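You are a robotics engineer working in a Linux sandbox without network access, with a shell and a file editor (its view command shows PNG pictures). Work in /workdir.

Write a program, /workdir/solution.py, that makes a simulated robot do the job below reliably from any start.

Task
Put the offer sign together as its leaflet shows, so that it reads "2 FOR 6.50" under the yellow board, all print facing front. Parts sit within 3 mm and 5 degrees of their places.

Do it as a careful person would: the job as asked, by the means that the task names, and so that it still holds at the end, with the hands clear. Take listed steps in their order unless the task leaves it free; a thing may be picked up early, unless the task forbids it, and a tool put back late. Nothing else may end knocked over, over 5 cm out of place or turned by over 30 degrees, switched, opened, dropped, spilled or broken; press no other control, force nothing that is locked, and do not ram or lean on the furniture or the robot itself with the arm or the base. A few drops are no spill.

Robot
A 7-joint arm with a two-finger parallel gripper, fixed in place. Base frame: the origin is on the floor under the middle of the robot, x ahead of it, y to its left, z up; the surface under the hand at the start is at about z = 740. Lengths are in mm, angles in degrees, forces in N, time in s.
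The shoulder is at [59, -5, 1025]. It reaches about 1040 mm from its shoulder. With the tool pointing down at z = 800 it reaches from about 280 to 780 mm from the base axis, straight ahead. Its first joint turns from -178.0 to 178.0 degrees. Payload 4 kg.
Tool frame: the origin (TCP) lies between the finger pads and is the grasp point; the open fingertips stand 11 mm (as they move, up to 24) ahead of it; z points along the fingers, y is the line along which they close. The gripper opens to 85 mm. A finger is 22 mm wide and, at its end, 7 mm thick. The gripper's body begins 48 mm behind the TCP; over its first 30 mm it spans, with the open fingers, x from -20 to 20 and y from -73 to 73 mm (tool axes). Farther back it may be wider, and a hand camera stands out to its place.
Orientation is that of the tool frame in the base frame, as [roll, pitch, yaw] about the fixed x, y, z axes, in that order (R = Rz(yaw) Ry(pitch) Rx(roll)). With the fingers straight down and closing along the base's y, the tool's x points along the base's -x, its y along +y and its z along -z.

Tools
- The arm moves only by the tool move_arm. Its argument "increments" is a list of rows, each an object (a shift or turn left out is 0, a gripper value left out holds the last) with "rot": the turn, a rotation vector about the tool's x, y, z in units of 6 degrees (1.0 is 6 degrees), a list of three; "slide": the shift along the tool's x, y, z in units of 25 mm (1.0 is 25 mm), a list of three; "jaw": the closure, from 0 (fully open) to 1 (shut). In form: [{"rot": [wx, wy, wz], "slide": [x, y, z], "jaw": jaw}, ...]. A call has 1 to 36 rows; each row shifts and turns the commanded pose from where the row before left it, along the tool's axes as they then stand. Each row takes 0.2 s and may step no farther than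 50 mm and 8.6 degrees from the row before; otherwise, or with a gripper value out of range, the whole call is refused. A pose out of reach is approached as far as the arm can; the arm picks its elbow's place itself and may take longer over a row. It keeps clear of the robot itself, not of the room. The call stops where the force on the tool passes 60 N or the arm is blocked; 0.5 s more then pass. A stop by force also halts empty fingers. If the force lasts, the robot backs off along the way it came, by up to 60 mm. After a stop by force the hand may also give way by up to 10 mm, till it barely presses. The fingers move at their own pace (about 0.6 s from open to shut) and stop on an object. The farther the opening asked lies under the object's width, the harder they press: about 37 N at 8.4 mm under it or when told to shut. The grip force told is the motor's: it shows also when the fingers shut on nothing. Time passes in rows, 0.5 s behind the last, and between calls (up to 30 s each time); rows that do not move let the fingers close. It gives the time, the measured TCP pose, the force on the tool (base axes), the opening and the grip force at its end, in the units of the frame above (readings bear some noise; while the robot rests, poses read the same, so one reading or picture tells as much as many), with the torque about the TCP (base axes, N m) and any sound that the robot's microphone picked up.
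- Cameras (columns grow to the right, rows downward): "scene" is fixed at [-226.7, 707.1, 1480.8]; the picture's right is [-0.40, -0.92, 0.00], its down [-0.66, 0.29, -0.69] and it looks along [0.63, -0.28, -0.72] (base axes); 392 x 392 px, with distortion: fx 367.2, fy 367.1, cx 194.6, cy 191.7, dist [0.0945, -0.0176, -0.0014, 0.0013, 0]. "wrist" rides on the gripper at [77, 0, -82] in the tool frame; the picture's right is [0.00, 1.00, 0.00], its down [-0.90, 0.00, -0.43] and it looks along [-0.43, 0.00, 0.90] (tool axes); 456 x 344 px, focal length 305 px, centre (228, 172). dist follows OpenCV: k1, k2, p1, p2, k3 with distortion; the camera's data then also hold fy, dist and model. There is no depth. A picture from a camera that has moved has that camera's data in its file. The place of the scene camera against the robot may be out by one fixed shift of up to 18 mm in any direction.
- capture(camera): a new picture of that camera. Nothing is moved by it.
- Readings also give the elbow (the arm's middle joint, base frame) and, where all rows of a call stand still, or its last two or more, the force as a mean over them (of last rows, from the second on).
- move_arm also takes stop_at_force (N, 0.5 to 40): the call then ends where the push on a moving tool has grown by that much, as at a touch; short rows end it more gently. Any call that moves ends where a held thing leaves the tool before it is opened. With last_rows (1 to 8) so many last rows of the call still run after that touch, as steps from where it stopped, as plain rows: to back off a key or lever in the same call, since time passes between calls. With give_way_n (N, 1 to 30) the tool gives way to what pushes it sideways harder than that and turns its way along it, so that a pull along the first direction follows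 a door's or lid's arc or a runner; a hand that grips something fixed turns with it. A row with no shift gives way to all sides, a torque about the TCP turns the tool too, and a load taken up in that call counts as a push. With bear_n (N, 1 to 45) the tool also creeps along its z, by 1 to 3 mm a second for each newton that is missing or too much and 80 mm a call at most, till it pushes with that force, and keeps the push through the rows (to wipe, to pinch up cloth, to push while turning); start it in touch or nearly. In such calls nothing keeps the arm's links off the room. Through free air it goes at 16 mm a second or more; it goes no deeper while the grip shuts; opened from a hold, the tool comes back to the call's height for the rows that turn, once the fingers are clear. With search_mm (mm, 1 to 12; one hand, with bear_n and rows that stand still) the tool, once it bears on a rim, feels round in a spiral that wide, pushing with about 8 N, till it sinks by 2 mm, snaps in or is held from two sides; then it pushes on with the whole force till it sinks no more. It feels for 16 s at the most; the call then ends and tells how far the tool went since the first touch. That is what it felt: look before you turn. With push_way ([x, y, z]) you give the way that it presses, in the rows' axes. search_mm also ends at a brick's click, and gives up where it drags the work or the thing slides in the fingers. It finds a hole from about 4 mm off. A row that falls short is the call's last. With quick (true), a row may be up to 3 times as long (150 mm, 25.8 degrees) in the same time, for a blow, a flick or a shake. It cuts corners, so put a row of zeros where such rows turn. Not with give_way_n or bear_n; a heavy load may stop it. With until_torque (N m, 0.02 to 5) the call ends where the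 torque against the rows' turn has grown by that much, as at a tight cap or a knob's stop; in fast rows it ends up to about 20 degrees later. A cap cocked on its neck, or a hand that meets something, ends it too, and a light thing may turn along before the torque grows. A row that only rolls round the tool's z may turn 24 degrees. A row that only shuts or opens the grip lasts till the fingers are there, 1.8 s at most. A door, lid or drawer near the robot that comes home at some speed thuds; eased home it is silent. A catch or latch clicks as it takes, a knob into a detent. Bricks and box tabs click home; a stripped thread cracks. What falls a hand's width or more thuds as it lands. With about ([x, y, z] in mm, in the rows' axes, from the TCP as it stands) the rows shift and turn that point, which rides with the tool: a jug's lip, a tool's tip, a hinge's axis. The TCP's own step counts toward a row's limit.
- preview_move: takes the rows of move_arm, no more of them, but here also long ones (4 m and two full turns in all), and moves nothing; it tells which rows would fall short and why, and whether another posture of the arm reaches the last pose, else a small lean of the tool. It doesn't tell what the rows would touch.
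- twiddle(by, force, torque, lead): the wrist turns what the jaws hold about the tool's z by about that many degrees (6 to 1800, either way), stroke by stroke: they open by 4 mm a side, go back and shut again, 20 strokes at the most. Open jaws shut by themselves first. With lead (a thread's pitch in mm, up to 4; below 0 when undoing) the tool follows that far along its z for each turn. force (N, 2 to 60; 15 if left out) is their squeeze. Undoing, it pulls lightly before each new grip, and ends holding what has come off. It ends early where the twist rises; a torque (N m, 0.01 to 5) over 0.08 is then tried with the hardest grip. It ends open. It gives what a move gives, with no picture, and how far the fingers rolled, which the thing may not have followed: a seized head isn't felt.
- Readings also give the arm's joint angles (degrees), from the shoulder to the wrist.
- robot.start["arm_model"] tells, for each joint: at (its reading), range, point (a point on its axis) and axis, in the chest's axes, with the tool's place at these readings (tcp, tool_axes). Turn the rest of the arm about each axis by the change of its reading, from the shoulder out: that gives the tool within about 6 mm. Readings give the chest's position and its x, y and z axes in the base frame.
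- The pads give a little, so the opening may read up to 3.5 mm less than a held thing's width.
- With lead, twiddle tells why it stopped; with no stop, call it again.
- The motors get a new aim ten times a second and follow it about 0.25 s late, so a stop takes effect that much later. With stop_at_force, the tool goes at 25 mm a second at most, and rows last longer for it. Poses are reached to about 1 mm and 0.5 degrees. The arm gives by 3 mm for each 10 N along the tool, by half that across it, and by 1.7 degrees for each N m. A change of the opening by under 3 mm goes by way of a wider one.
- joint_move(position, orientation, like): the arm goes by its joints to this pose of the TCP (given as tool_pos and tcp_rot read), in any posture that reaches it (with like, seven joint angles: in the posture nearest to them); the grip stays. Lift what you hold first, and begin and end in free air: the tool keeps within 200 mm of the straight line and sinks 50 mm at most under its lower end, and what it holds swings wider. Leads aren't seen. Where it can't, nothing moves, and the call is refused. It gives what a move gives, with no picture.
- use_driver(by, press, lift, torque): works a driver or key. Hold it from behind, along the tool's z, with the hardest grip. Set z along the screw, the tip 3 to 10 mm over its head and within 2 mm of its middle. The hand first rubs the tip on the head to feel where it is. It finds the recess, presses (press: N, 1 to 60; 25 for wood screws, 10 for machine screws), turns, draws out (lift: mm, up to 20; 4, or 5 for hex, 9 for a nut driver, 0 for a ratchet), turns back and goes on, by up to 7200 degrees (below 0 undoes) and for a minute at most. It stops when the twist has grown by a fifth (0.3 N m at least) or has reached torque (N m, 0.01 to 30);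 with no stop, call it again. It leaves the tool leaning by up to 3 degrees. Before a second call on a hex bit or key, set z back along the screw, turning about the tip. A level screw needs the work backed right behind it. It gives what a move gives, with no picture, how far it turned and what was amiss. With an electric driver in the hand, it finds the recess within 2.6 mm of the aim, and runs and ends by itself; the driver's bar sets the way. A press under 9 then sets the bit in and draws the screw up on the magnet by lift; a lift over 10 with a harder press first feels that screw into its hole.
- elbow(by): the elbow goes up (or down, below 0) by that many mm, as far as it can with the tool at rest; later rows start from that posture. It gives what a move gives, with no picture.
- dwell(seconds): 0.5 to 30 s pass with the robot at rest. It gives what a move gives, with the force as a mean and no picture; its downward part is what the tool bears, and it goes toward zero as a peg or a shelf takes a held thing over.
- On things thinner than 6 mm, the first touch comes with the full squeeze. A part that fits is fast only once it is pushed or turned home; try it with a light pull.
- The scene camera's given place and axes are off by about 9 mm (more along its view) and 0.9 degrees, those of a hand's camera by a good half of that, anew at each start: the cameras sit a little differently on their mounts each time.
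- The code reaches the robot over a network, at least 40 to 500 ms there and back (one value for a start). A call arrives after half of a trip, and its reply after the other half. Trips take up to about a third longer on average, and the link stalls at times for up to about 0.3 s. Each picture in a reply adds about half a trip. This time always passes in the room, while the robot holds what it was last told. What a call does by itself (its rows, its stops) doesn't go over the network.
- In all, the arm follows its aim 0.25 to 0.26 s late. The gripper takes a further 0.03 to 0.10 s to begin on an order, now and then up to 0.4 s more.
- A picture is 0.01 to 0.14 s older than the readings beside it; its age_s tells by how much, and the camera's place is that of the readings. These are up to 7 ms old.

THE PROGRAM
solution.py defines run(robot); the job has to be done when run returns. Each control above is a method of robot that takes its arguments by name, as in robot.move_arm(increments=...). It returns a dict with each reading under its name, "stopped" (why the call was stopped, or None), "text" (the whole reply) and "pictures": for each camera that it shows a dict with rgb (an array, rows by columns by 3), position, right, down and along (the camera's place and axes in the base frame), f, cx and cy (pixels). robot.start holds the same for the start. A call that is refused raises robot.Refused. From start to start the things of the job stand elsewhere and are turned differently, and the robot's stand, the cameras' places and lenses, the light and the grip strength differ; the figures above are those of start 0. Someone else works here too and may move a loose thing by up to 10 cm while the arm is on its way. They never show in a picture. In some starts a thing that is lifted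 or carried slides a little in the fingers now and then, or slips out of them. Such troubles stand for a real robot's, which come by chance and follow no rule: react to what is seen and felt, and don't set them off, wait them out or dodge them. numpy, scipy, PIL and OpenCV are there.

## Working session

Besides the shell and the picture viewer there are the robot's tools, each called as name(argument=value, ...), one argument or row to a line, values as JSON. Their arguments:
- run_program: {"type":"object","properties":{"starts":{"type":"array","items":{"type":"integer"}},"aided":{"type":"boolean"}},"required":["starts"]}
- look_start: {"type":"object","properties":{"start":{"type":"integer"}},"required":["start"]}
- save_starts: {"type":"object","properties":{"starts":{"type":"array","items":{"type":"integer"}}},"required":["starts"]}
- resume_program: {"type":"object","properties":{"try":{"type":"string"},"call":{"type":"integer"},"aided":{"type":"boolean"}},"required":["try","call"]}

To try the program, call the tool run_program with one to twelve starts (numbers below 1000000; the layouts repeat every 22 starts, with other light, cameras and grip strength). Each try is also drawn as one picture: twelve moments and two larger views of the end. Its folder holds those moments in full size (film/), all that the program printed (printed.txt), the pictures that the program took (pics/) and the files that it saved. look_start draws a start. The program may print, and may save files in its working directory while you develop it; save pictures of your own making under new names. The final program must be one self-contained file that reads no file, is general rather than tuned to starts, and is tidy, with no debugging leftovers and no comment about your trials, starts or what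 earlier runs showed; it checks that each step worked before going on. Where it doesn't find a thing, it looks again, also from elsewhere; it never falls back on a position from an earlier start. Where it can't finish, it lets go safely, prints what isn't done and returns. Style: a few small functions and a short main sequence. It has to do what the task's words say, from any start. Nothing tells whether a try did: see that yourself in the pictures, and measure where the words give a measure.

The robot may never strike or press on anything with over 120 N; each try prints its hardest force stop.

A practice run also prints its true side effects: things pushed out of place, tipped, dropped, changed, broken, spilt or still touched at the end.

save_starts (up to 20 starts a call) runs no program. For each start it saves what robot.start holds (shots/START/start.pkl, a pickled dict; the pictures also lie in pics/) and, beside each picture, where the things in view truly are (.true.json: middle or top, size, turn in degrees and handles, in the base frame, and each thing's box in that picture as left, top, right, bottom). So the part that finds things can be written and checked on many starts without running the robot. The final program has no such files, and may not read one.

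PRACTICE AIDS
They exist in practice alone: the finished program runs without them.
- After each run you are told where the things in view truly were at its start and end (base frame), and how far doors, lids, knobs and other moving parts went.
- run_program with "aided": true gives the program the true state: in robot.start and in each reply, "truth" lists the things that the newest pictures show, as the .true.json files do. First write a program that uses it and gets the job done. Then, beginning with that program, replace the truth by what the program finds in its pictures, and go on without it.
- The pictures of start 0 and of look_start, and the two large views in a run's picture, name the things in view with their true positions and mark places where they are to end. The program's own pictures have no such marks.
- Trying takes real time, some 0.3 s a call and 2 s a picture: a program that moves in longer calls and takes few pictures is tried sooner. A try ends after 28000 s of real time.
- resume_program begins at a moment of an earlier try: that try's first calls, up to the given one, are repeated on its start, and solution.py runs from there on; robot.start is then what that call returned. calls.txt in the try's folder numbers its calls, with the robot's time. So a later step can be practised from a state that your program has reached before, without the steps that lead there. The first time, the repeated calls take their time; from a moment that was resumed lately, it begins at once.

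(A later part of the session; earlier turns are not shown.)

View /workdir/pics/s0.png

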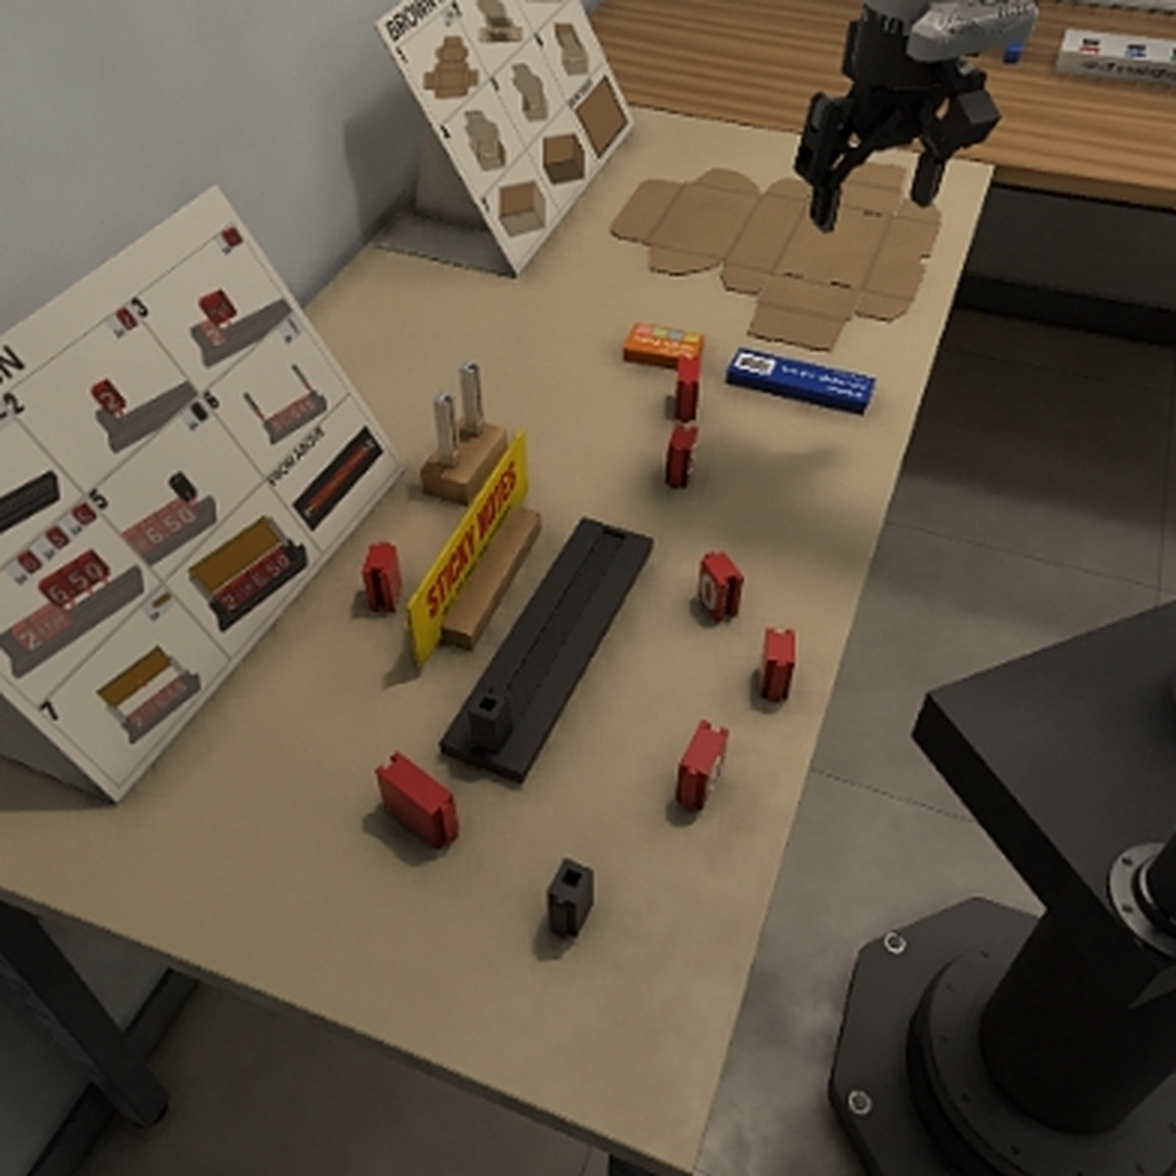

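View /workdir/pics/sheet0.png

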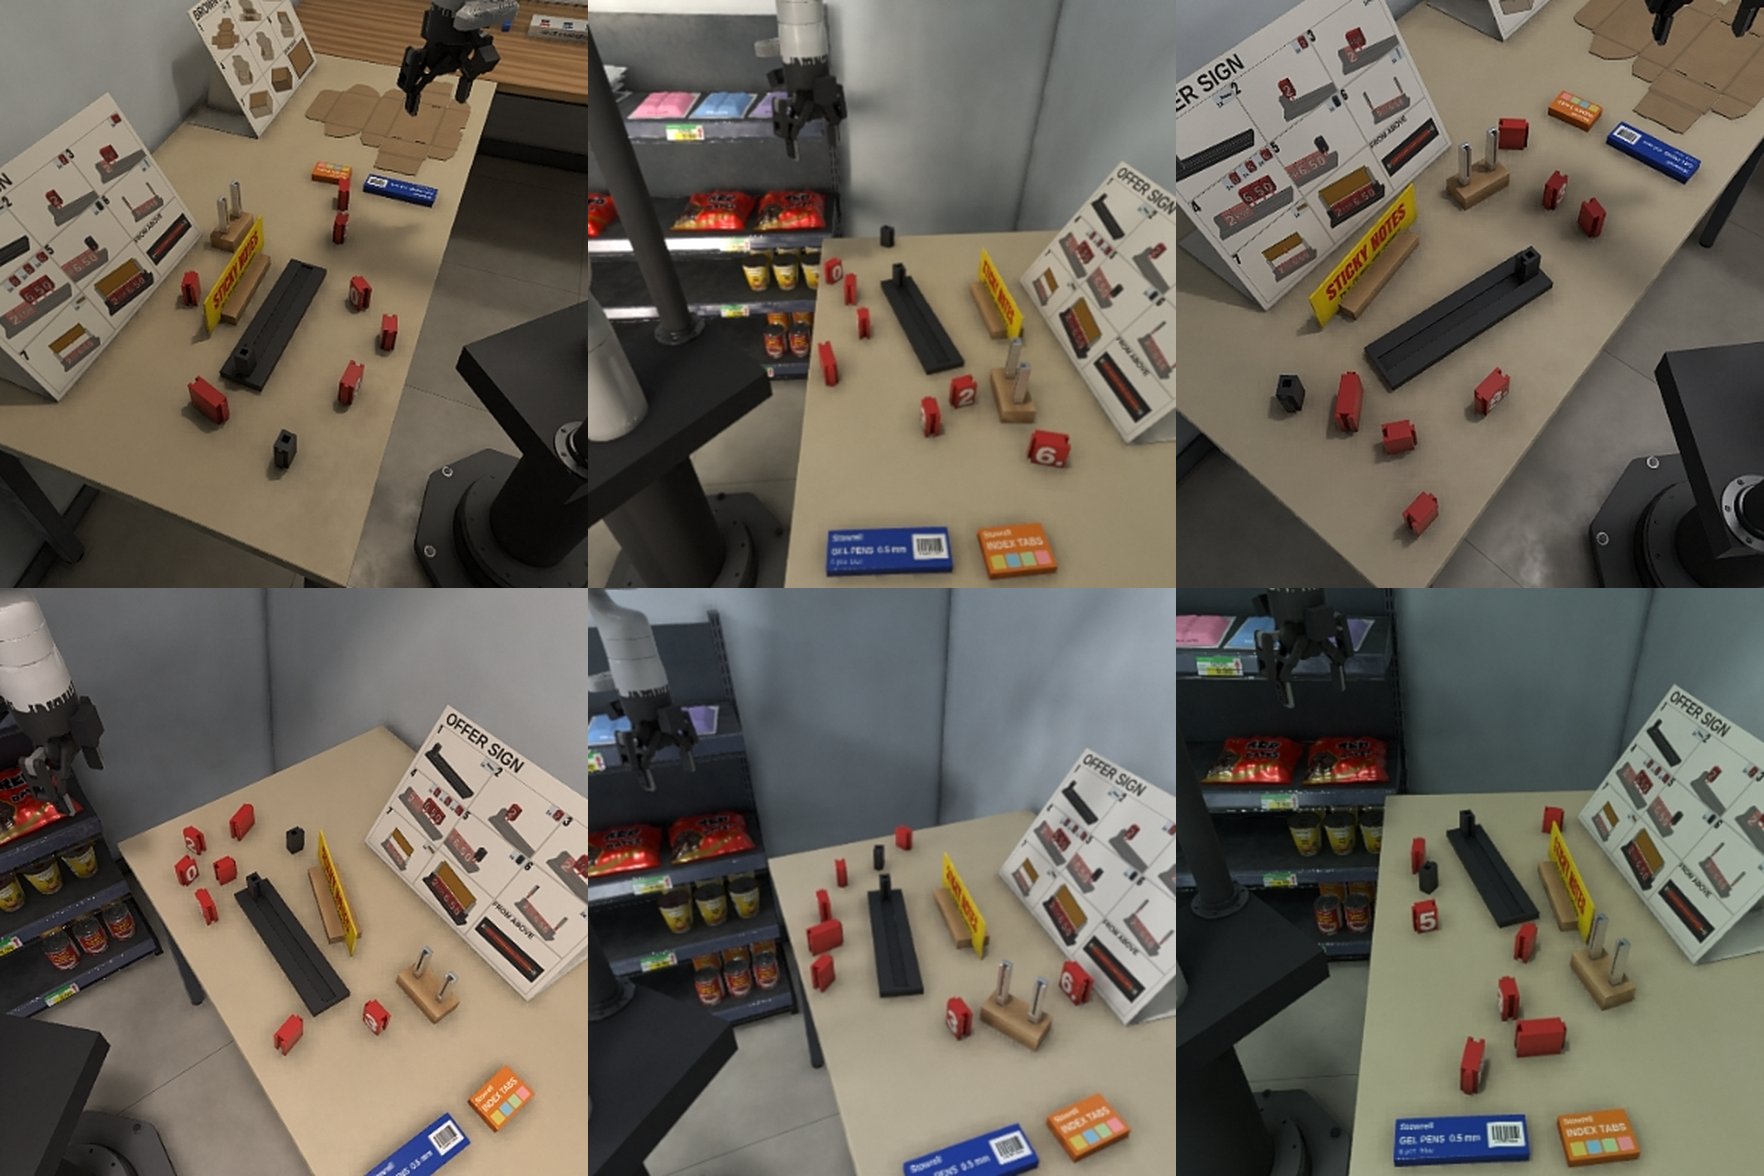

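View /workdir/pics/sheet6.png

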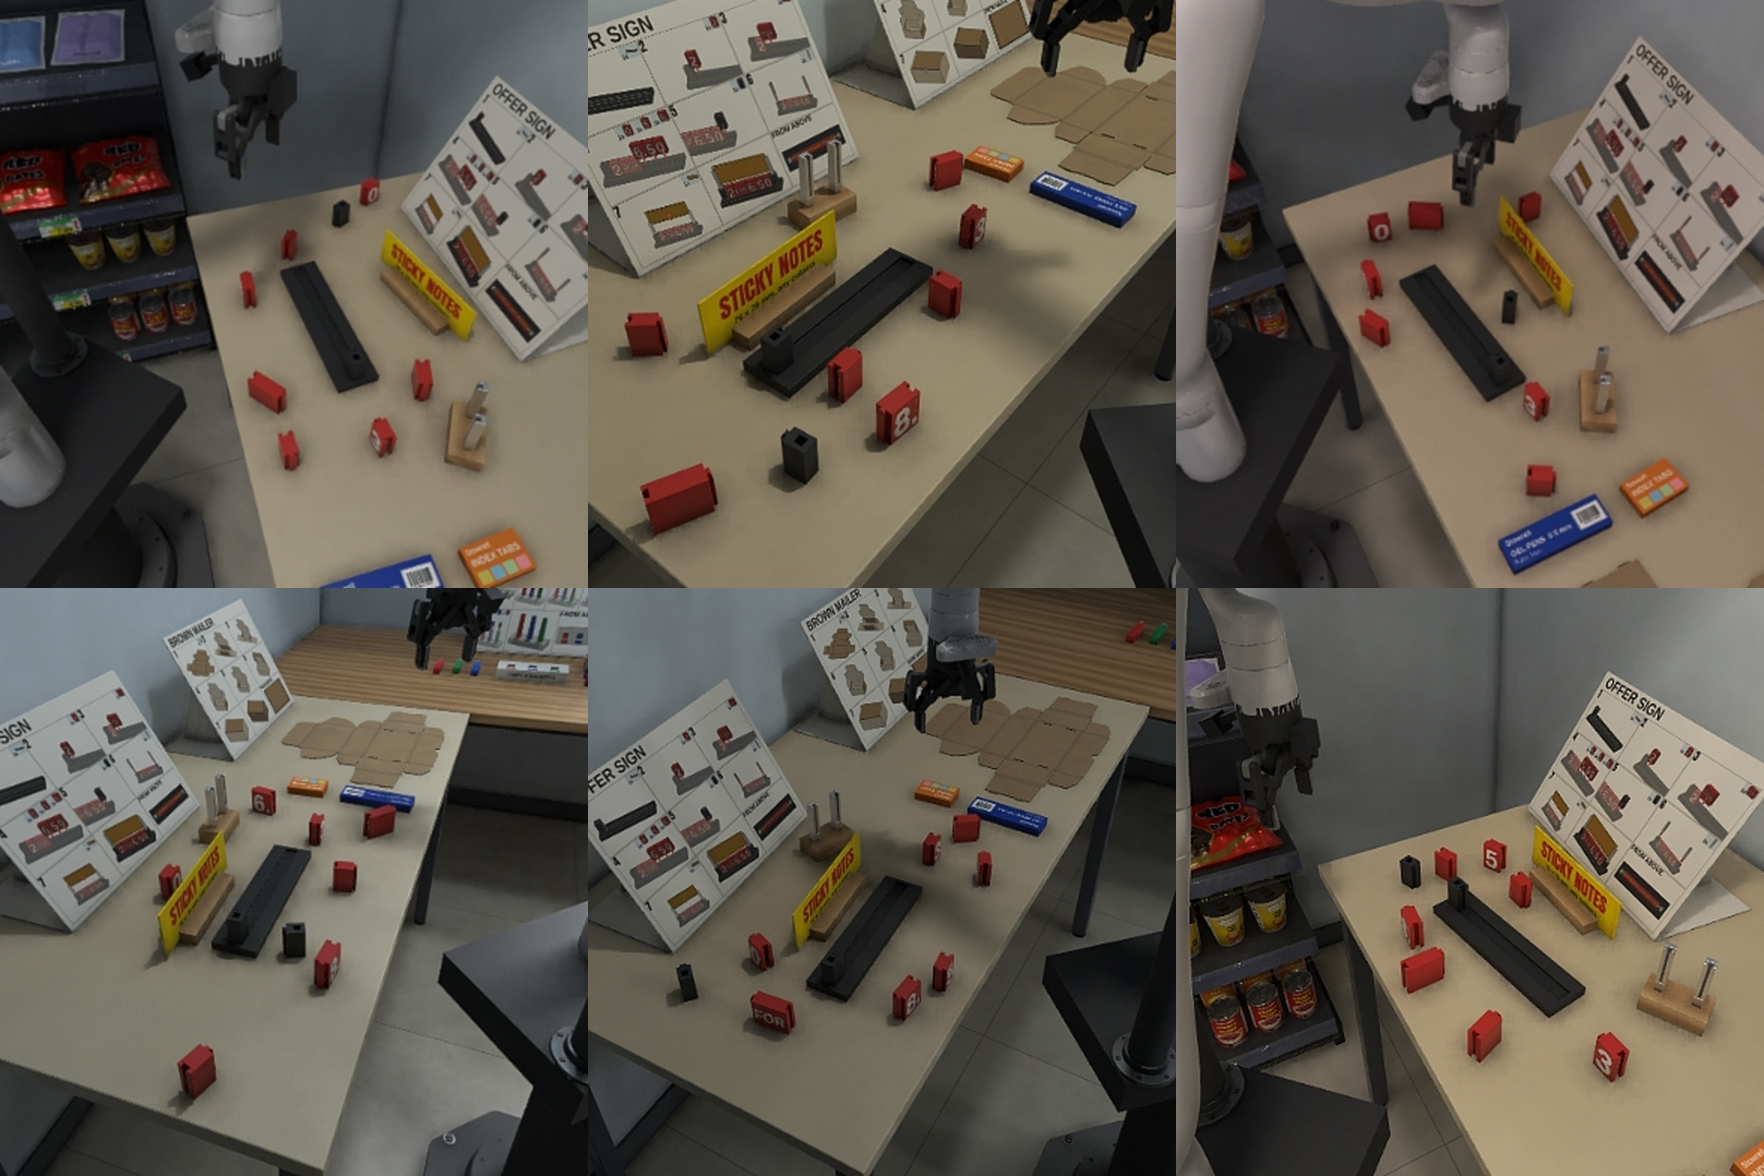

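View /workdir/pics/sheet12.png

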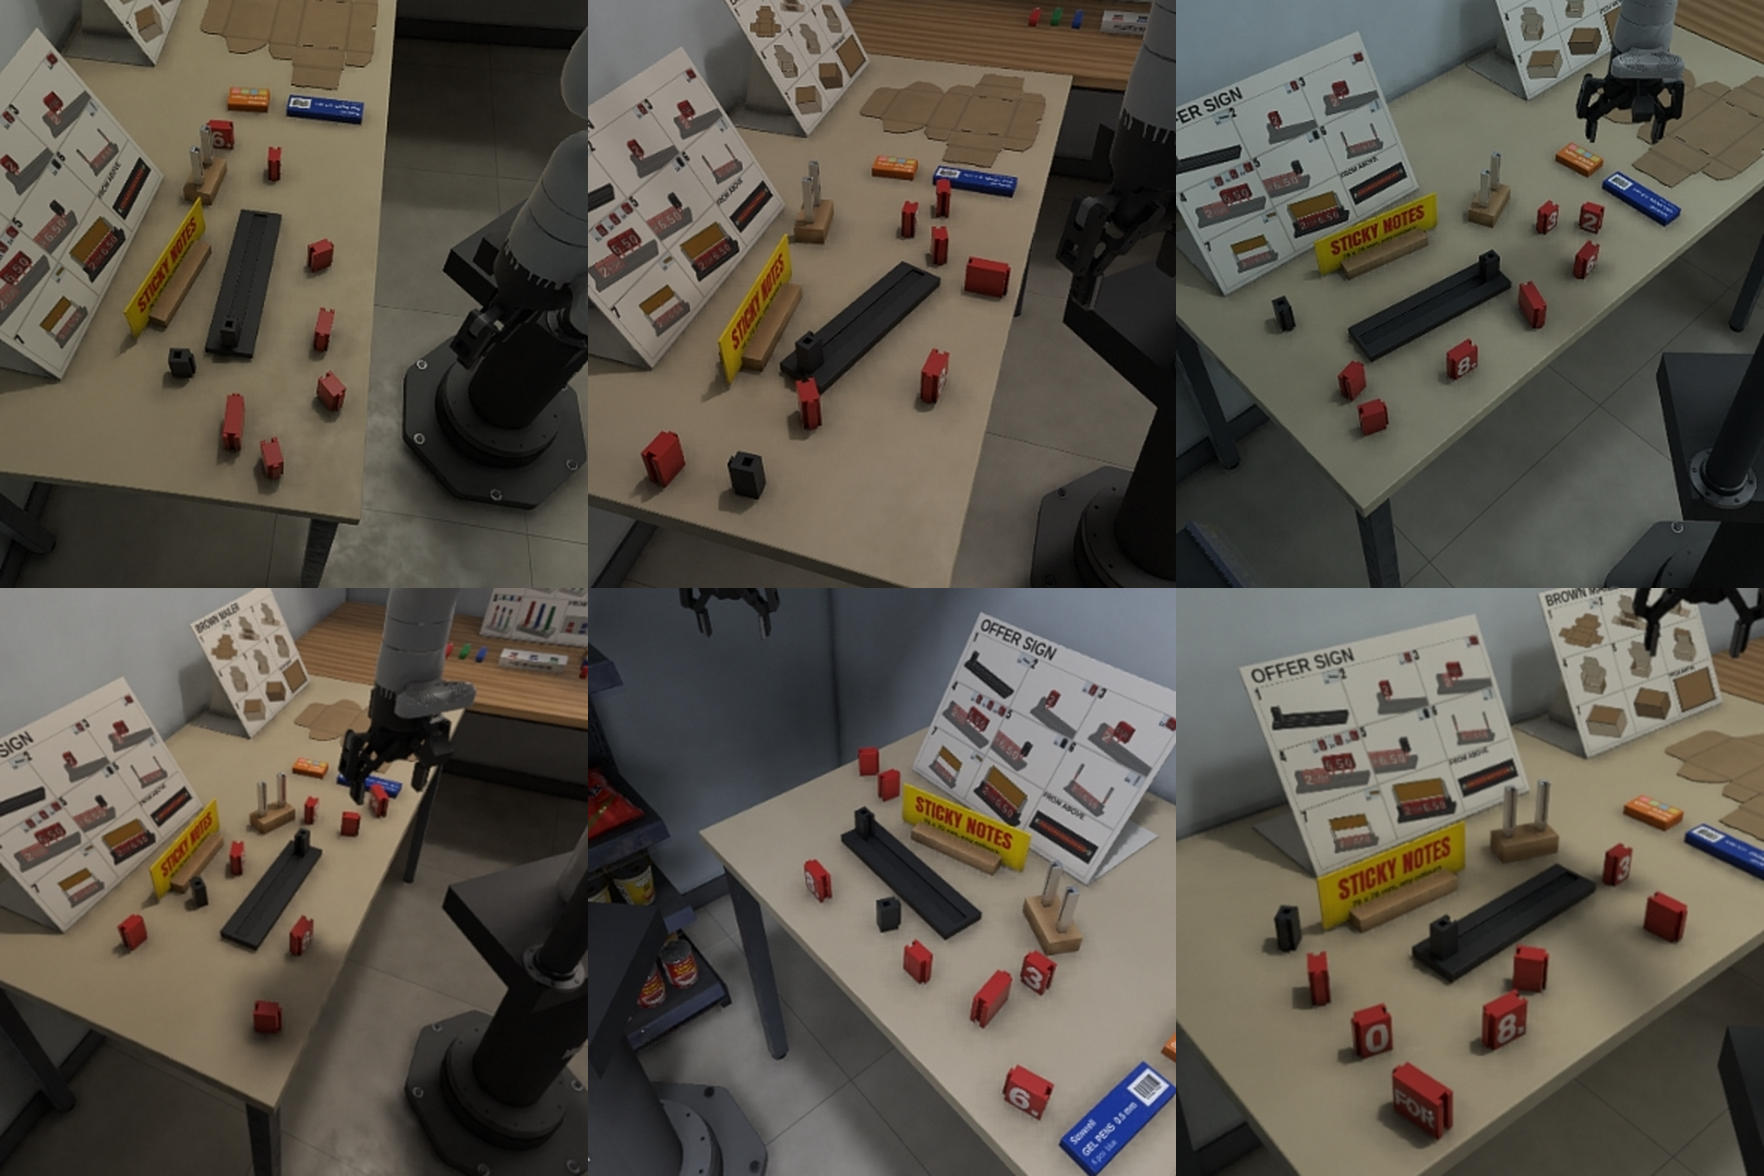

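View /workdir/pics/sheet18.png

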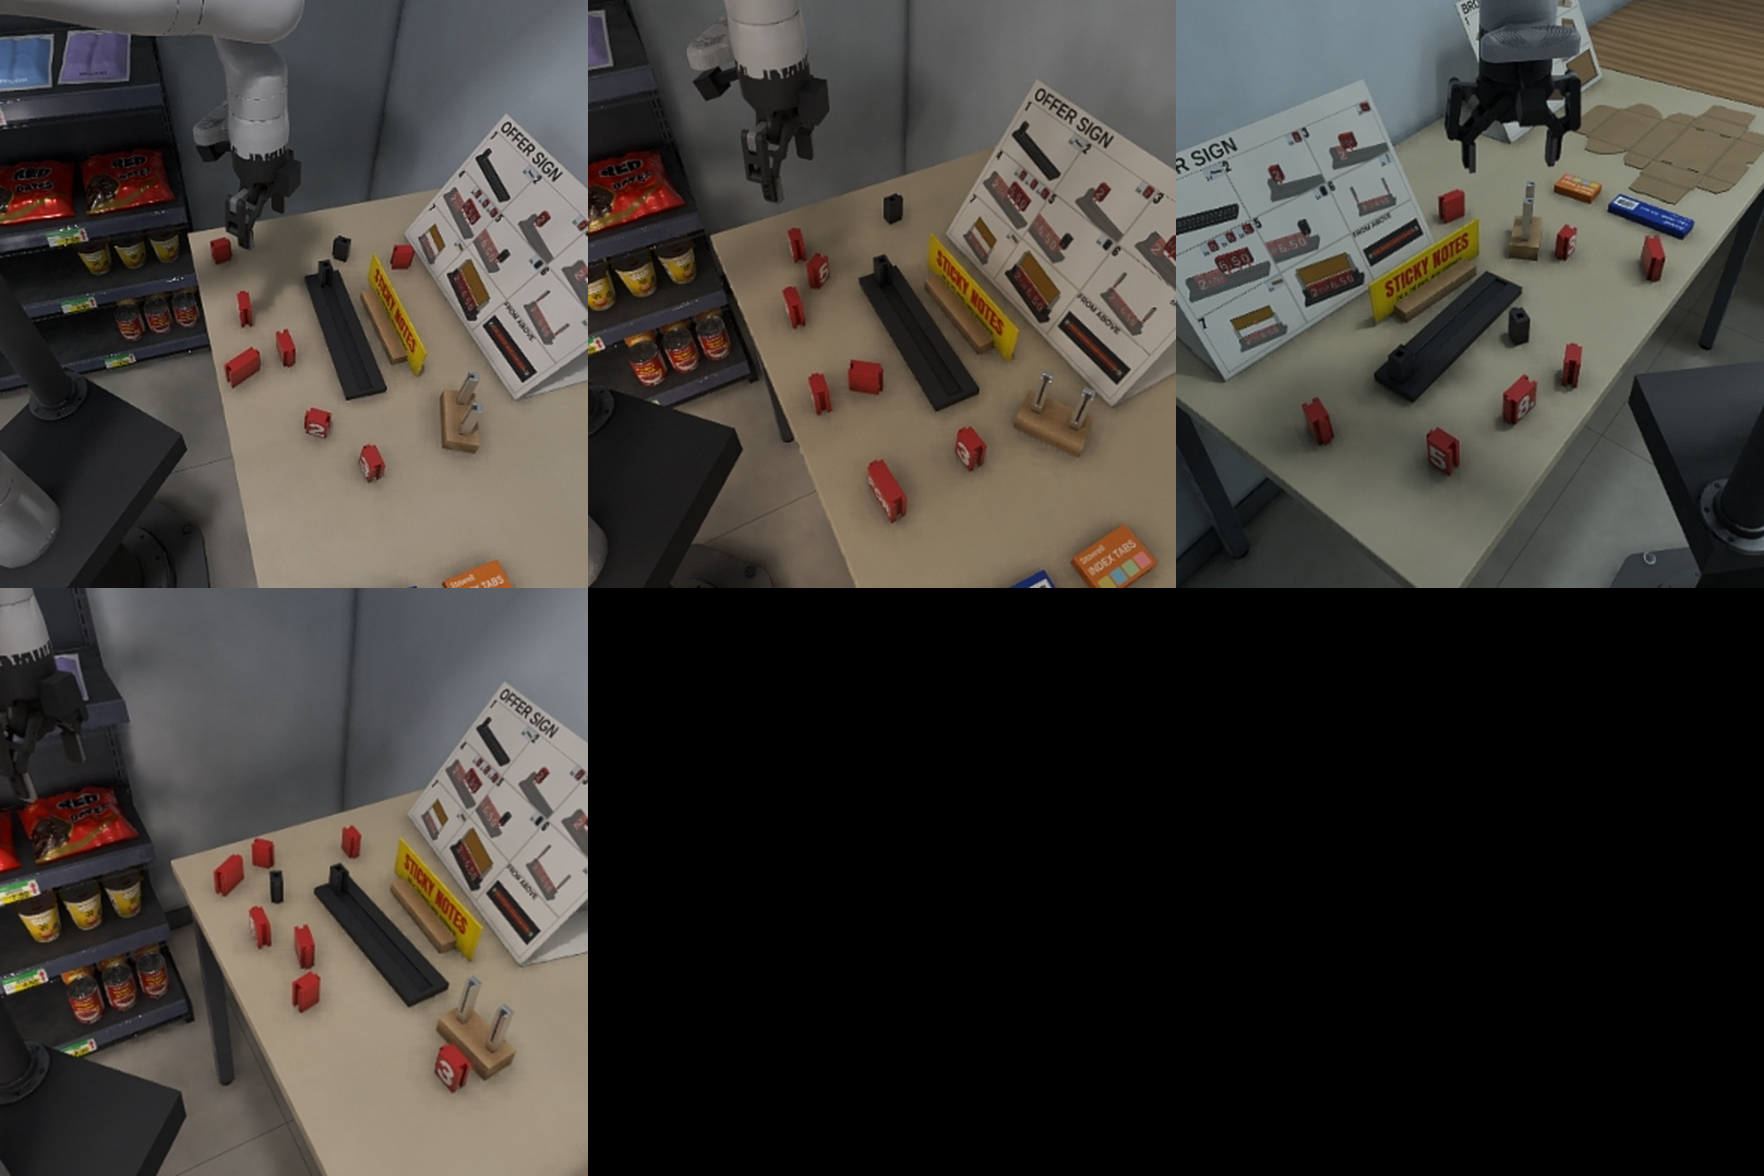

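```bash
cd /workdir; python3 -c "
import json,pickle
for s in range(22):
    d=pickle.load(open(f'shots/{s}/start.pkl','rb'))
    T={}
    L=json.load(open(f'shots/{s}/pics/000_scene.true.json'))['things']
    print(s,d['tool_pos'],d['chest position'],d['pictures']['scene']['position'],d['pictures']['wrist']['f'])
    print('   ',' | '.join('%s %d,%d,%d y%d'%(x['name'].replace('figure ','').replace(' block','').replace('grooved ',''),*x['centre'],x['yaw']) for x in L if 'mailer' not in x['name'] and 'carton' not in x['name'] and 'yaw' in x))
"

```

```text
0 [439.2, 148.4, 1021.1] [-0.1, 0.0, 1024.9] [-226.7  707.1 1480.8] 305.1
    sign foot 332,477,771 y-47 | two 219,327,765 y-30 | word 214,633,765 y27 | six 576,226,765 y-29 | five 445,593,765 y152 | zero 317,328,765 y-178 | end piece 99,563,765 y-49 | post 556,491,798 y-136 | post 592,454,798 y-136 | offer board 432,512,785 y-44 | three 483,281,765 y-40
1 [59.2, 455.7, 1058.2] [-0.2, 0.1, 1024.9] [ 725.8  -85.7 1392.3] 305.1
    sign foot 279,497,771 y-30 | two 456,389,765 y61 | word 248,285,765 y150 | six 604,385,765 y32 | five 219,404,765 y-42 | zero 45,484,765 y92 | end piece 37,679,765 y-172 | post 497,466,798 y-137 | post 532,428,798 y-137 | offer board 374,630,785 y-41 | eight 122,465,765 y-50
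2 [421.3, 184.2, 1057.5] [0.0, -0.0, 1024.9] [-207.9  546.4 1566.1] 305.1
    sign foot 249,487,771 y119 | two 386,269,765 y19 | word 134,645,765 y171 | six 578,360,765 y79 | five 78,585,765 y94 | zero -15,565,765 y130 | end piece 153,720,765 y-10 | post 478,454,798 y-150 | post 504,409,798 y-150 | offer board 348,610,785 y-39 | three 447,316,765 y-40 | post holder 491,431,755 y-60
3 [137.9, 438.6, 1065.1] [-0.1, -0.1, 1024.7] [ 538.1  -40.5 1588.1] 305.1
    sign foot 425,430,771 y-47 | two 192,613,765 y-27 | word 275,682,765 y-108 | six 463,262,765 y-119 | five 276,552,765 y-135 | zero 202,534,765 y67 | end piece 393,654,765 y-136 | post 649,400,798 y-133 | post 687,364,798 y-133 | offer board 491,530,785 y-66 | eight 264,465,765 y-50
4 [-102.1, 448.2, 1016.1] [0.1, 0.1, 1024.9] [ 610.3 -147.4 1383.7] 305.1
    sign foot 310,491,771 y-59 | two 252,347,765 y-96 | word 209,424,765 y-125 | six 625,497,765 y-46 | five 132,615,765 y126 | zero 197,806,765 y159 | end piece 178,704,765 y109 | post 533,401,798 y-104 | post 583,389,798 y-104 | offer board 404,600,785 y-54 | eight 158,500,765 y-50
5 [9.4, 376.3, 1066.4] [0.1, -0.1, 1024.9] [ 723.1 -102.9 1409.3] 305.1
    sign foot 234,532,771 y-29 | two 402,420,765 y-77 | word 518,294,765 y-131 | six 479,204,765 y119 | five 246,355,765 y58 | zero 239,727,765 y-150 | end piece 180,433,765 y-81 | post 496,458,798 y-117 | post 543,435,798 y-117 | offer board 375,572,785 y-41 | eight 122,465,765 y-50
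6 [204.6, 414.2, 1086.2] [-0.0, -0.0, 1024.7] [ 547.3 -108.4 1545.6] 305.1
    sign foot 309,444,771 y139 | two 374,194,765 y136 | word 299,262,765 y174 | six 501,399,765 y117 | five 169,568,765 y-79 | zero 239,788,765 y67 | end piece 216,696,765 y70 | post 583,375,798 y-167 | post 595,325,798 y-167 | offer board 436,579,785 y-30 | eight 158,430,765 y-50 | card holder 435,578,751 y-30 | three 483,281,765 y-40
7 [422.9, 180.7, 1023.5] [0.1, 0.0, 1024.8] [-382.4  523.8 1409.5] 305.1
    sign foot 337,470,771 y-45 | two 343,342,765 y41 | word 79,645,765 y110 | six 634,288,765 y111 | five 222,476,765 y136 | zero 310,701,765 y85 | end piece 117,534,765 y-130 | post 554,503,798 y-143 | post 585,462,798 y-143 | offer board 374,553,785 y-44 | three 483,281,765 y-40 | post holder 570,483,755 y-53
8 [341.8, 366.3, 1036.0] [0.1, 0.1, 1025.0] [ 586.6 -430.5 1786.4] 305.1
    sign foot 329,315,771 y140 | two 523,87,765 y-165 | word 195,530,765 y-166 | six 205,262,765 y161 | five 368,609,765 y-134 | zero 125,476,765 y34 | end piece 397,372,765 y-82 | post 563,270,798 y-166 | post 575,219,798 y-166 | offer board 407,478,785 y-45 | card holder 407,477,751 y-45 | eight 158,359,765 y-50 | three 482,210,765 y-40 | post holder 569,244,755 y-76 | sign leaflet 586,633,873 y-49
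9 [501.6, 15.4, 1049.2] [0.2, 0.2, 1024.9] [-317.6  666.7 1357. ] 305.1
    sign foot 394,401,771 y-44 | two 363,270,765 y57 | word 489,122,765 y94 | six 667,292,765 y-143 | five 108,606,765 y114 | zero 475,540,765 y-42 | end piece 259,414,765 y-112 | post 607,419,798 y-130 | post 647,385,798 y-130 | offer board 416,511,785 y-41 | three 518,245,765 y-40
10 [458.7, 291.5, 1021.6] [-0.0, 0.1, 1024.8] [-610.5  689.7 1691.5] 305.1
    sign foot 286,481,771 y-43 | two 371,244,765 y164 | word 153,662,765 y-130 | six 489,232,765 y79 | five 156,396,765 y-39 | zero 281,659,765 y-156 | end piece 249,777,765 y-176 | post 532,515,798 y-153 | post 556,469,798 y-153 | offer board 376,524,785 y-40 | three 447,316,765 y-40 | post holder 544,492,755 y-63 | card holder 375,523,751 y-40
11 [-58.7, 456.0, 992.2] [0.0, -0.1, 1024.9] [ 380.9 -167.  1453.4] 305.1
    sign foot 233,514,771 y-35 | two 232,637,765 y138 | word 137,420,765 y-132 | six 254,335,765 y-113 | five 162,719,765 y-21 | zero 90,667,765 y154 | end piece 38,629,765 y156 | post 464,481,798 y-104 | post 514,468,798 y-104 | offer board 311,665,785 y-45 | eight 87,500,765 y-50
12 [-56.7, 460.5, 1009.6] [0.1, -0.0, 1024.6] [-165.   832.5 1572.5] 305.1
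    sign foot 315,533,771 y-46 | two 270,414,765 y79 | word 120,688,765 y140 | six 605,388,765 y-132 | five 46,678,765 y-21 | zero 73,555,765 y0 | end piece 238,698,765 y51 | post 518,489,798 y-142 | post 550,448,798 y-142 | offer board 384,629,785 y-59 | eight 158,500,765 y-50
13 [-105.9, 443.8, 1040.8] [0.0, -0.1, 1024.7] [-403.7  834.3 1407.9] 305.1
    sign foot 237,522,771 y-65 | two 325,346,765 y-23 | word 222,325,765 y44 | six 444,266,765 y150 | five 118,658,765 y-11 | zero 123,829,765 y126 | end piece 59,758,765 y-132 | post 477,503,798 y-125 | post 520,473,798 y-125 | offer board 301,653,785 y-42 | eight 87,500,765 y-50
14 [348.6, 299.5, 1025.4] [-0.1, 0.1, 1024.8] [-618.8  529.9 1745.7] 305.1
    sign foot 243,586,771 y126 | two 451,306,765 y-116 | word 236,421,765 y22 | six 341,325,765 y-34 | five 18,660,765 y113 | zero 83,697,765 y148 | end piece 209,821,765 y32 | post 473,499,798 y-111 | post 521,480,798 y-111 | offer board 381,683,785 y-56 | three 447,387,765 y-40 | post holder 497,490,755 y-21 | eight 122,536,765 y-50
15 [129.1, 408.2, 1023.5] [-0.0, -0.0, 1024.8] [-364.8  733.8 1424.2] 305.1
    sign foot 257,534,771 y134 | two 374,325,765 y60 | word 432,230,765 y171 | six 349,582,765 y-24 | five 229,794,765 y126 | zero -2,635,765 y63 | end piece 286,673,765 y-174 | post 462,492,798 y-160 | post 479,443,798 y-160 | offer board 393,666,785 y-42 | eight 122,536,765 y-50 | three 447,387,765 y-40 | post holder 470,468,755 y-70
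16 [500.2, -212.9, 1031.4] [-0.1, 0.0, 1024.8] [-448.6 -544.8 1458.1] 305.1
    sign foot 260,-507,771 y-139 | two 69,-536,765 y44 | word 22,-634,765 y145 | six -103,-667,765 y-117 | five 480,-462,765 y129 | zero 552,-415,765 y102 | end piece 156,-488,765 y112 | post 193,-718,798 y107 | post 144,-734,798 y107 | offer board 345,-593,785 y-120 | eight 218,-370,765 y-140
17 [418.8, 268.5, 1084.6] [0.1, 0.1, 1024.9] [-505.   456.6 1376.9] 305.1
    sign foot 332,463,771 y-41 | two 211,435,765 y82 | word 9,541,765 y-125 | six 327,263,765 y48 | five 173,678,765 y16 | zero 95,604,765 y-61 | end piece 263,738,765 y-2 | post 507,470,798 y-154 | post 530,423,798 y-154 | offer board 371,616,785 y-46 | three 447,316,765 y-40 | post holder 518,446,755 y-64
18 [171.7, 465.5, 1007.6] [-0.1, -0.1, 1024.6] [ 487.1  -11.7 1557.8] 305.1
    sign foot 298,526,771 y-46 | two 348,331,765 y12 | word 190,358,765 y-111 | six 235,427,765 y139 | five -2,569,765 y-125 | zero 330,741,765 y-148 | end piece 210,699,765 y5 | post 532,481,798 y-159 | post 551,432,798 y-159 | offer board 372,584,785 y-45 | eight 122,465,765 y-50 | card holder 371,583,751 y-45 | three 447,316,765 y-40 | post holder 541,456,755 y-69
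19 [198.4, 414.8, 1053.5] [-0.1, 0.1, 1024.7] [ 500.4 -119.3 1518. ] 305.1
    sign foot 353,455,771 y-46 | two 261,294,765 y-52 | word 396,192,765 y-40 | six 316,340,765 y-171 | five 163,514,765 y82 | zero 101,564,765 y-54 | end piece 235,712,765 y-129 | post 556,365,798 y-100 | post 607,357,798 y-100 | offer board 421,526,785 y-42 | eight 157,430,765 y-50 | card holder 420,525,751 y-42 | three 482,281,765 y-40
20 [235.9, 394.8, 1065.8] [-0.1, -0.0, 1024.9] [-391.   539.1 1453.1] 305.1
    sign foot 280,463,771 y-44 | two 174,308,765 y161 | word 383,113,765 y-10 | six 590,425,765 y118 | five 60,504,765 y-135 | zero 126,656,765 y27 | end piece 261,366,765 y-166 | post 462,313,798 y-107 | post 512,298,798 y-107 | offer board 390,488,785 y-52 | eight 122,394,765 y-50 | card holder 389,488,751 y-52 | three 447,246,765 y-40 | post holder 487,306,755 y-17 | sign leaflet 442,690,873 y-51
21 [-43.5, 373.6, 1083.4] [-0.0, -0.1, 1024.7] [ 428.9 -118.8 1471.5] 305.1
    sign foot 336,561,771 y-42 | two 272,402,765 y-123 | word 60,603,765 y-102 | six 241,482,765 y123 | five 239,765,765 y132 | zero 95,678,765 y-180 | end piece 150,598,765 y115 | post 487,426,798 y-128 | post 528,394,798 y-128 | offer board 410,643,785 y-48 | eight 158,500,765 y-50
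```

```bash
cd /workdir; mkdir -p dev; cat > dev/base.py <<'EOF'
import numpy as np, cv2, pickle
from scipy.spatial.transform import Rotation as Rot

def unit(v):
    v=np.asarray(v,float); return v/np.linalg.norm(v)
def down_pose(az, tilt=0.0):
    """tool x (the camera's side) points to azimuth az"""
    a=np.radians(az); x=np.array([np.cos(a),np.sin(a),0]); z=np.array([0,0,-1.]); y=np.cross(z,x)
    return np.column_stack([x,y,z])@Rot.from_euler('y',-tilt,degrees=True).as_matrix()
class Arm:
    def __init__(s,robot):
        s.r=robot; s.last=robot.start; s.sync(); s.n=0
    def sync(s):
        s.p=np.array(s.last['tool_pos'],float); s.R=Rot.from_euler('xyz',s.last['tcp_rot'],degrees=True).as_matrix()
    def rows(s,p,R,step=40,rstep=8,p0=None,R0=None):
        p0=s.p if p0 is None else p0; R0=s.R if R0 is None else R0
        rv=Rot.from_matrix(R0.T@R).as_rotvec(degrees=True)
        n=int(max(1,np.ceil(np.linalg.norm(p-p0)/step),np.ceil(np.linalg.norm(rv)/rstep)))
        out=[]
        for i in range(n):
            Ri=R0@Rot.from_rotvec(rv*i/n,degrees=True).as_matrix()
            out.append({'rot':list(map(float,rv/n/6)),'slide':list(map(float,Ri.T@(p-p0)/n/25))})
        return out
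    def go(s,p,R=None,jaw=None,step=40,rstep=8,still=0,**kw):
        p=np.array(p,float); R=s.R if R is None else R
        rows=s.rows(p,R,step,rstep)+[{} for _ in range(still)]
        if jaw is not None: rows[0]['jaw']=jaw
        for i in range(0,len(rows),36):
            s.last=s.r.move_arm(increments=rows[i:i+36],**kw)
            if s.last['stopped']: print('STOP',s.last['stopped']); break
        s.sync()
        print('go',np.round(p,1),'->',s.p,'rot err',np.round(Rot.from_matrix(R.T@s.R).as_rotvec(degrees=True),2),'F',s.last['ft_force'],'w',s.last['gripper_width'],'j',s.last['joint angles'],'t',s.last['clock'])
        return s.last
    def look(s,target,az,tilt,dist):
        R=down_pose(az,tilt); along=R@np.array([-0.431,0,0.902])
        p=np.array(target,float)-dist*along-R@np.array([77,0,-82.])
        return s.go(p,R)
    def save(s,name,r=None):
        pickle.dump(r or s.last,open(name+'.pkl','wb'))
EOF
cat dev/base.py > solution.py; cat >> solution.py <<'EOF'
def run(robot):
    a=Arm(robot)
    print(robot.start.get('truth'))
    L=np.array([442,690,873.]); u=np.array([np.cos(np.radians(-51)),np.sin(np.radians(-51)),0])
    r=a.look(L,-141,25,520)
    print(r.keys(), r['pictures'].keys(), r['text'], r.get('truth'))
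    n=np.array([-u[1],u[0],0]); up=unit(n*0.55+np.array([0,0,0.83]))
    for dz in (90,-10,-100):
        for du in (-130,0,130):
            r=a.look(L+u*du+up*(dz-25),-141,20,230)
            if 'wrist' not in r['pictures']: robot.capture(camera='wrist')
EOF
```

```text
(no output)
```

run_program(
  starts=[20],
  aided=true,
)

```text
start 20: the program ran to its end; ended at 25 s after 19 calls; force stops 0; side effects: none; picture: runs/004_start20/film.png
truly, at the start (base frame, mm): sign foot middle [280.0, 463.0, 771.0], turned -44.0 degrees; figure two block middle [174.0, 308.0, 765.0], turned 161.0 degrees; word block middle [383.0, 113.0, 765.0], turned -10.0 degrees; figure six block middle [590.0, 425.0, 765.0], turned 118.0 degrees; figure five block middle [60.0, 504.0, 765.0], turned -135.0 degrees; figure zero block middle [126.0, 656.0, 765.0], turned 27.0 degrees; end piece middle [261.0, 366.0, 765.0], turned -166.0 degrees; grooved post middle [462.0, 313.0, 798.0], turned -107.0 degrees; grooved post middle [512.0, 298.0, 798.0], turned -107.0 degrees; offer board middle [390.0, 488.0, 785.0], turned -52.0 degrees; figure eight block middle [122.0, 394.0, 765.0], turned -50.0 degrees; card holder middle [389.0, 488.0, 751.0], turned -52.0 degrees; figure three block middle [447.0, 246.0, 765.0], turned -40.0 degrees; post holder middle [487.0, 306.0, 755.0], turned -17.0 degrees; sign leaflet middle [442.0, 690.0, 873.0], turned -51.0 degrees
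truly, at the end (base frame, mm): sign foot middle [280.0, 463.0, 771.0], turned -44.0 degrees; figure two block middle [174.0, 308.0, 765.0], turned 161.0 degrees; word block middle [383.0, 113.0, 765.0], turned -10.0 degrees; figure six block middle [590.0, 425.0, 765.0], turned 118.0 degrees; figure five block middle [60.0, 504.0, 765.0], turned -135.0 degrees; figure zero block middle [126.0, 656.0, 765.0], turned 27.0 degrees; end piece middle [261.0, 366.0, 765.0], turned -166.0 degrees; grooved post middle [462.0, 313.0, 798.0], turned -107.0 degrees; grooved post middle [512.0, 298.0, 798.0], turned -107.0 degrees; offer board middle [390.0, 488.0, 785.0], turned -52.0 degrees; card holder middle [389.0, 488.0, 751.0], turned -52.0 degrees; sign leaflet middle [442.0, 690.0, 873.0], turned -51.0 degrees; post holder middle [487.0, 306.0, 755.0], turned -17.0 degrees; figure three block middle [447.0, 246.0, 765.0], turned -40.0 degrees; figure eight block middle [122.0, 394.0, 765.0], turned -50.0 degrees; index tab carton middle [636.0, 170.0, 749.0], turned 49.0 degrees
126.0, 656.0, 765.0], 'size': [39.0, 22.0, 50.0], 'yaw': 27.0, 'tilt': 0, 'foot_top_z': [740.0, 790.0]}, {'name': 'end piece', 'centre': [261.0, 366.0, 765.0], 'size': [33.0, 22.0, 50.0], 'yaw': -166.0, 'tilt': 0, 'foot_top_z': [740.0, 790.0]}, {'name': 'grooved post', 'centre': [462.0, 313.0, 798.0], 'size': [14.0, 14.0, 105.0], 'yaw': -107.0, 'tilt': 0, 'foot_top_z': [746.0, 851.0]}, {'name': 'grooved post', 'centre': [512.0, 298.0, 798.0], 'size': [14.0, 14.0, 105.0], 'yaw': -107.0, 'tilt': 0, 'foot_top_z': [746.0, 851.0]}, {'name': 'offer board', 'centre': [390.0, 488.0, 785.0], 'size': [235.0, 3.0, 78.0], 'yaw': -52.0, 'tilt': 1, 'foot_top_z': [746.0, 824.0]}, {'name': 'figure eight block',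 'centre': [122.0, 394.0, 765.0], 'size': [49.0, 22.0, 50.0], 'yaw': -50.0, 'tilt': 0, 'foot_top_z': [740.0, 790.0]}, {'name': 'sign leaflet', 'centre': [442.0, 690.0, 873.0], 'size': [420.0, 193.0, 265.0], 'yaw': -51.0, 'tilt': 0, 'foot_top_z': [740.0, 1005.0]}, {'name': 'card holder', 'centre': [389.0, 488.0, 751.0], 'size': [160.0, 60.0, 22.0], 'yaw': -52.0, 'tilt': 0, 'foot_top_z': [740.0, 762.0]}]
go [ 338.6  773.5 1037.5] -> [ 311.5  708.6 1064. ] rot err [-0.39 -1.2   0.28] F [0.0, -1.0, -0.1] w 85.1 j [75.2, 62.9, -6.7, 1.7, 18.8, 97.7, 147.0] t 5.0
go [ 420.4  672.5 1037.5] -> [ 420.6  675.9 1037.9] rot err [-0.1 -0.2 -0. ] F [-1.0, 0.2, -0.6] w 85.1 j [65.1, 63.9, -7.4, 4.3, 15.9, 93.6, 155.3] t 6.7
go [ 502.2  571.5 1037.5] -> [ 503.1  568.9 1038.6] rot err [ 0.2 -0.1  0. ] F [0.9, 0.3, 1.5] w 85.1 j [50.8, 46.8, -10.6, 41.0, 14.5, 73.7, 160.4] t 9.1
go [295.7 738.8 954.1] -> [294.6 737.5 954.6] rot err [ 0.43 -0.1   0.09] F [1.3, 0.4, -0.4] w 85.1 j [76.2, 63.8, -7.0, 20.2, 19.5, 81.0, 139.8] t 11.8
go [377.5 637.7 954.1] -> [377.5 639.2 953.4] rot err [-0.47 -0.    0.09] F [0.1, -0.4, 0.5] w 85.1 j [63.2, 48.0, -10.0, 54.1, 19.1, 61.6, 143.5] t 13.8
go [459.3 536.7 954.1] -> [459.5 539.1 954. ] rot err [ 0.13  0.4  -0.19] F [0.5, -0.4, -0.3] w 85.1 j [50.5, 41.2, -11.0, 67.6, 16.7, 54.1, 153.8] t 16.6
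go [257.  707.5 879.1] -> [257.  707.6 880.3] rot err [ 0.17 -0.2  -0.09] F [0.5, 0.1, -0.2] w 85.1 j [77.9, 56.4, -5.3, 50.1, 20.5, 59.8, 130.6] t 19.9
go [338.8 606.5 879.1] -> [336.8 605.3 877.1] rot err [-0.07 -0.    0.09] F [-0.6, -0.7, 0.0] w 85.1 j [66.2, 45.6, -7.3, 73.8, 21.9, 45.6, 135.0] t 22.6
go [420.6 505.4 879.1] -> [424.1 507.  878.3] rot err [-0.07 -0.    0.09] F [-0.1, 0.0, 0.5] w 85.1 j [51.5, 39.8, -9.6, 85.8, 20.7, 37.4, 146.4] t 24.8
```

```bash
cd /workdir; ls runs/004_start20 runs/004_start20/*/; cat runs/004_start20/calls.txt | cut -c1-200; cut -c1-700 runs/004_start20/printed.txt | head -30
```

```text
runs/004_start20:
calls.txt
film
film.png
pics
printed.txt
solution.py

runs/004_start20/film/:
00_0s.png
01_0s.png
02_5s.png
03_5s.png
04_12s.png
05_12s.png
06_20s.png
07_20s.png
08_25s.png
09_25s.png
10_25s.png
11_25s.png

runs/004_start20/pics/:
000_scene.json
000_scene.png
000_wrist.json
000_wrist.png
003_wrist.json
003_wrist.png
006_wrist.json
006_wrist.png
008_wrist.json
008_wrist.png
011_wrist.json
011_wrist.png
013_wrist.json
013_wrist.png
015_wrist.json
015_wrist.png
018_wrist.json
018_wrist.png
020_wrist.json
020_wrist.png
022_wrist.json
022_wrist.png
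1 1.9 s move_arm
2 5.0 s move_arm
3 5.2 s capture
4 6.7 s move_arm
5 7.0 s capture
6 9.1 s move_arm
7 9.3 s capture
8 11.8 s move_arm
9 12.1 s capture
10 13.8 s move_arm
11 14.1 s capture
12 16.6 s move_arm
13 16.8 s capture
14 19.9 s move_arm
15 20.2 s capture
16 22.6 s move_arm
17 22.9 s capture
18 24.8 s move_arm
19 25.0 s capture
[{'name': 'sign foot', 'centre': [280.0, 463.0, 771.0], 'size': [278.0, 72.0, 62.0], 'yaw': -44.0, 'tilt': 0, 'foot_top_z': [740.0, 802.0]}, {'name': 'figure two block', 'centre': [174.0, 308.0, 765.0], 'size': [39.0, 22.0, 50.0], 'yaw': 161.0, 'tilt': 0, 'foot_top_z': [740.0, 790.0]}, {'name': 'word block', 'centre': [383.0, 113.0, 765.0], 'size': [63.0, 22.0, 50.0], 'yaw': -10.0, 'tilt': 0, 'foot_top_z': [740.0, 790.0]}, {'name': 'figure six block', 'centre': [590.0, 425.0, 765.0], 'size': [49.0, 22.0, 50.0], 'yaw': 118.0, 'tilt': 0, 'foot_top_z': [740.0, 790.0]}, {'name': 'figure five block', 'centre': [60.0, 504.0, 765.0], 'size': [39.0, 22.0, 50.0], 'yaw': -135.0, 'tilt': 0, 'foot_top_z
go [ 211.3  503.2 1161.6] -> [ 209.7  504.4 1161.3] rot err [-0.03 -0.1  -0.27] F [-0.2, 0.9, 0.1] w 85.1 j [76.5, 15.6, -9.8, 72.5, 21.3, 75.1, 131.3] t 1.9
dict_keys(['stopped', 'text', 'clock', 'tool_pos', 'tcp_rot', 'ft_force', 'ft_torque', 'gripper_width', 'grasp_force', 'joint angles', 'elbow', "joints allow a turn about the tool's z of", 'chest position', 'chest axes', 'truth', 'pictures']) dict_keys([]) clock: 1.9
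tool_pos: [209.7, 504.4, 1161.3]
tcp_rot: [-179.9, 25.1, -140.7]
ft_force: [-0.2, 0.9, 0.1]
ft_torque: [0.0, 0.01, -0.01]
gripper_width: 85.1
grasp_force: 0.0
joint angles: [76.5, 15.6, -9.8, 72.5, 21.3, 75.1, 131.3]
elbow: [93.3, 107.6, 1429.2]
joints allow a turn about the tool's z of: [210.0, -50.0]
chest position: [-0.1, -0.0, 1024.9]
chest axes: [[1.0, 0.0, 0.0], [0.0, 1.0, 0.0], [0.0, 0.0, 1.0]] [{'name': 'sign foot', 'centre': [280.0, 463.0, 771.0], 'size': [278.0, 72.0, 62.0], 'yaw': -44.0, 'tilt': 0, 'foot_top_z': [740.0, 802.0]}, {'name': 'figure two block', 'centre': [174.0, 308.0, 765.0], 'size': [39.0, 22.0, 50.0], 'yaw': 161.0, 'tilt': 0, 'foot_top_z': [740.0, 790.0]}, {'name': 'word block', 'centre': [383.0, 113.0, 765.0], 'size': [63.0, 22.0, 50.0], 'yaw': -10.0, 'tilt': 0, 'foot_top_z': [740.0, 790.0]}, {'name': 'figure six block', 'centre': [590.0, 425.0, 765.0], 'size': [49.0, 22.0, 50.0], 'yaw': 118.0, 'tilt': 0, 'foot_top_z': [740.0, 790.0]}, {'name': 'figure five block', 'centre': [60.0, 504.0, 765.0], '
go [ 338.6  773.5 1037.5] -> [ 311.5  708.6 1064. ] rot err [-0.39 -1.2   0.28] F [0.0, -1.0, -0.1] w 85.1 j [75.2, 62.9, -6.7, 1.7, 18.8, 97.7, 147.0] t 5.0
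go [ 420.4  672.5 1037.5] -> [ 420.6  675.9 1037.9] rot err [-0.1 -0.2 -0. ] F [-1.0, 0.2, -0.6] w 85.1 j [65.1, 63.9, -7.4, 4.3, 15.9, 93.6, 155.3] t 6.7
go [ 502.2  571.5 1037.5] -> [ 503.1  568.9 1038.6] rot err [ 0.2 -0.1  0. ] F [0.9, 0.3, 1.5] w 85.1 j [50.8, 46.8, -10.6, 41.0, 14.5, 73.7, 160.4] t 9.1
go [295.7 738.8 954.1] -> [294.6 737.5 954.6] rot err [ 0.43 -0.1   0.09] F [1.3, 0.4, -0.4] w 85.1 j [76.2, 63.8, -7.0, 20.2, 19.5, 81.0, 139.8] t 11.8
go [377.5 637.7 954.1] -> [377.5 639.2 953.4] rot err [-0.47 -0.    0.09] F [0.1, -0.4, 0.5] w 85.1 j [63.2, 48.0, -10.0, 54.1, 19.1, 61.6, 143.5] t 13.8
go [459.3 536.7 954.1] -> [459.5 539.1 954. ] rot err [ 0.13  0.4  -0.19] F [0.5, -0.4, -0.3] w 85.1 j [50.5, 41.2, -11.0, 67.6, 16.7, 54.1, 153.8] t 16.6
go [257.  707.5 879.1] -> [257.  707.6 880.3] rot err [ 0.17 -0.2  -0.09] F [0.5, 0.1, -0.2] w 85.1 j [77.9, 56.4, -5.3, 50.1, 20.5, 59.8, 130.6] t 19.9
go [338.8 606.5 879.1] -> [336.8 605.3 877.1] rot err [-0.07 -0.    0.09] F [-0.6, -0.7, 0.0] w 85.1 j [66.2, 45.6, -7.3, 73.8, 21.9, 45.6, 135.0] t 22.6
go [420.6 505.4 879.1] -> [424.1 507.  878.3] rot err [-0.07 -0.    0.09] F [-0.1, 0.0, 0.5] w 85.1 j [51.5, 39.8, -9.6, 85.8, 20.7, 37.4, 146.4] t 24.8
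```

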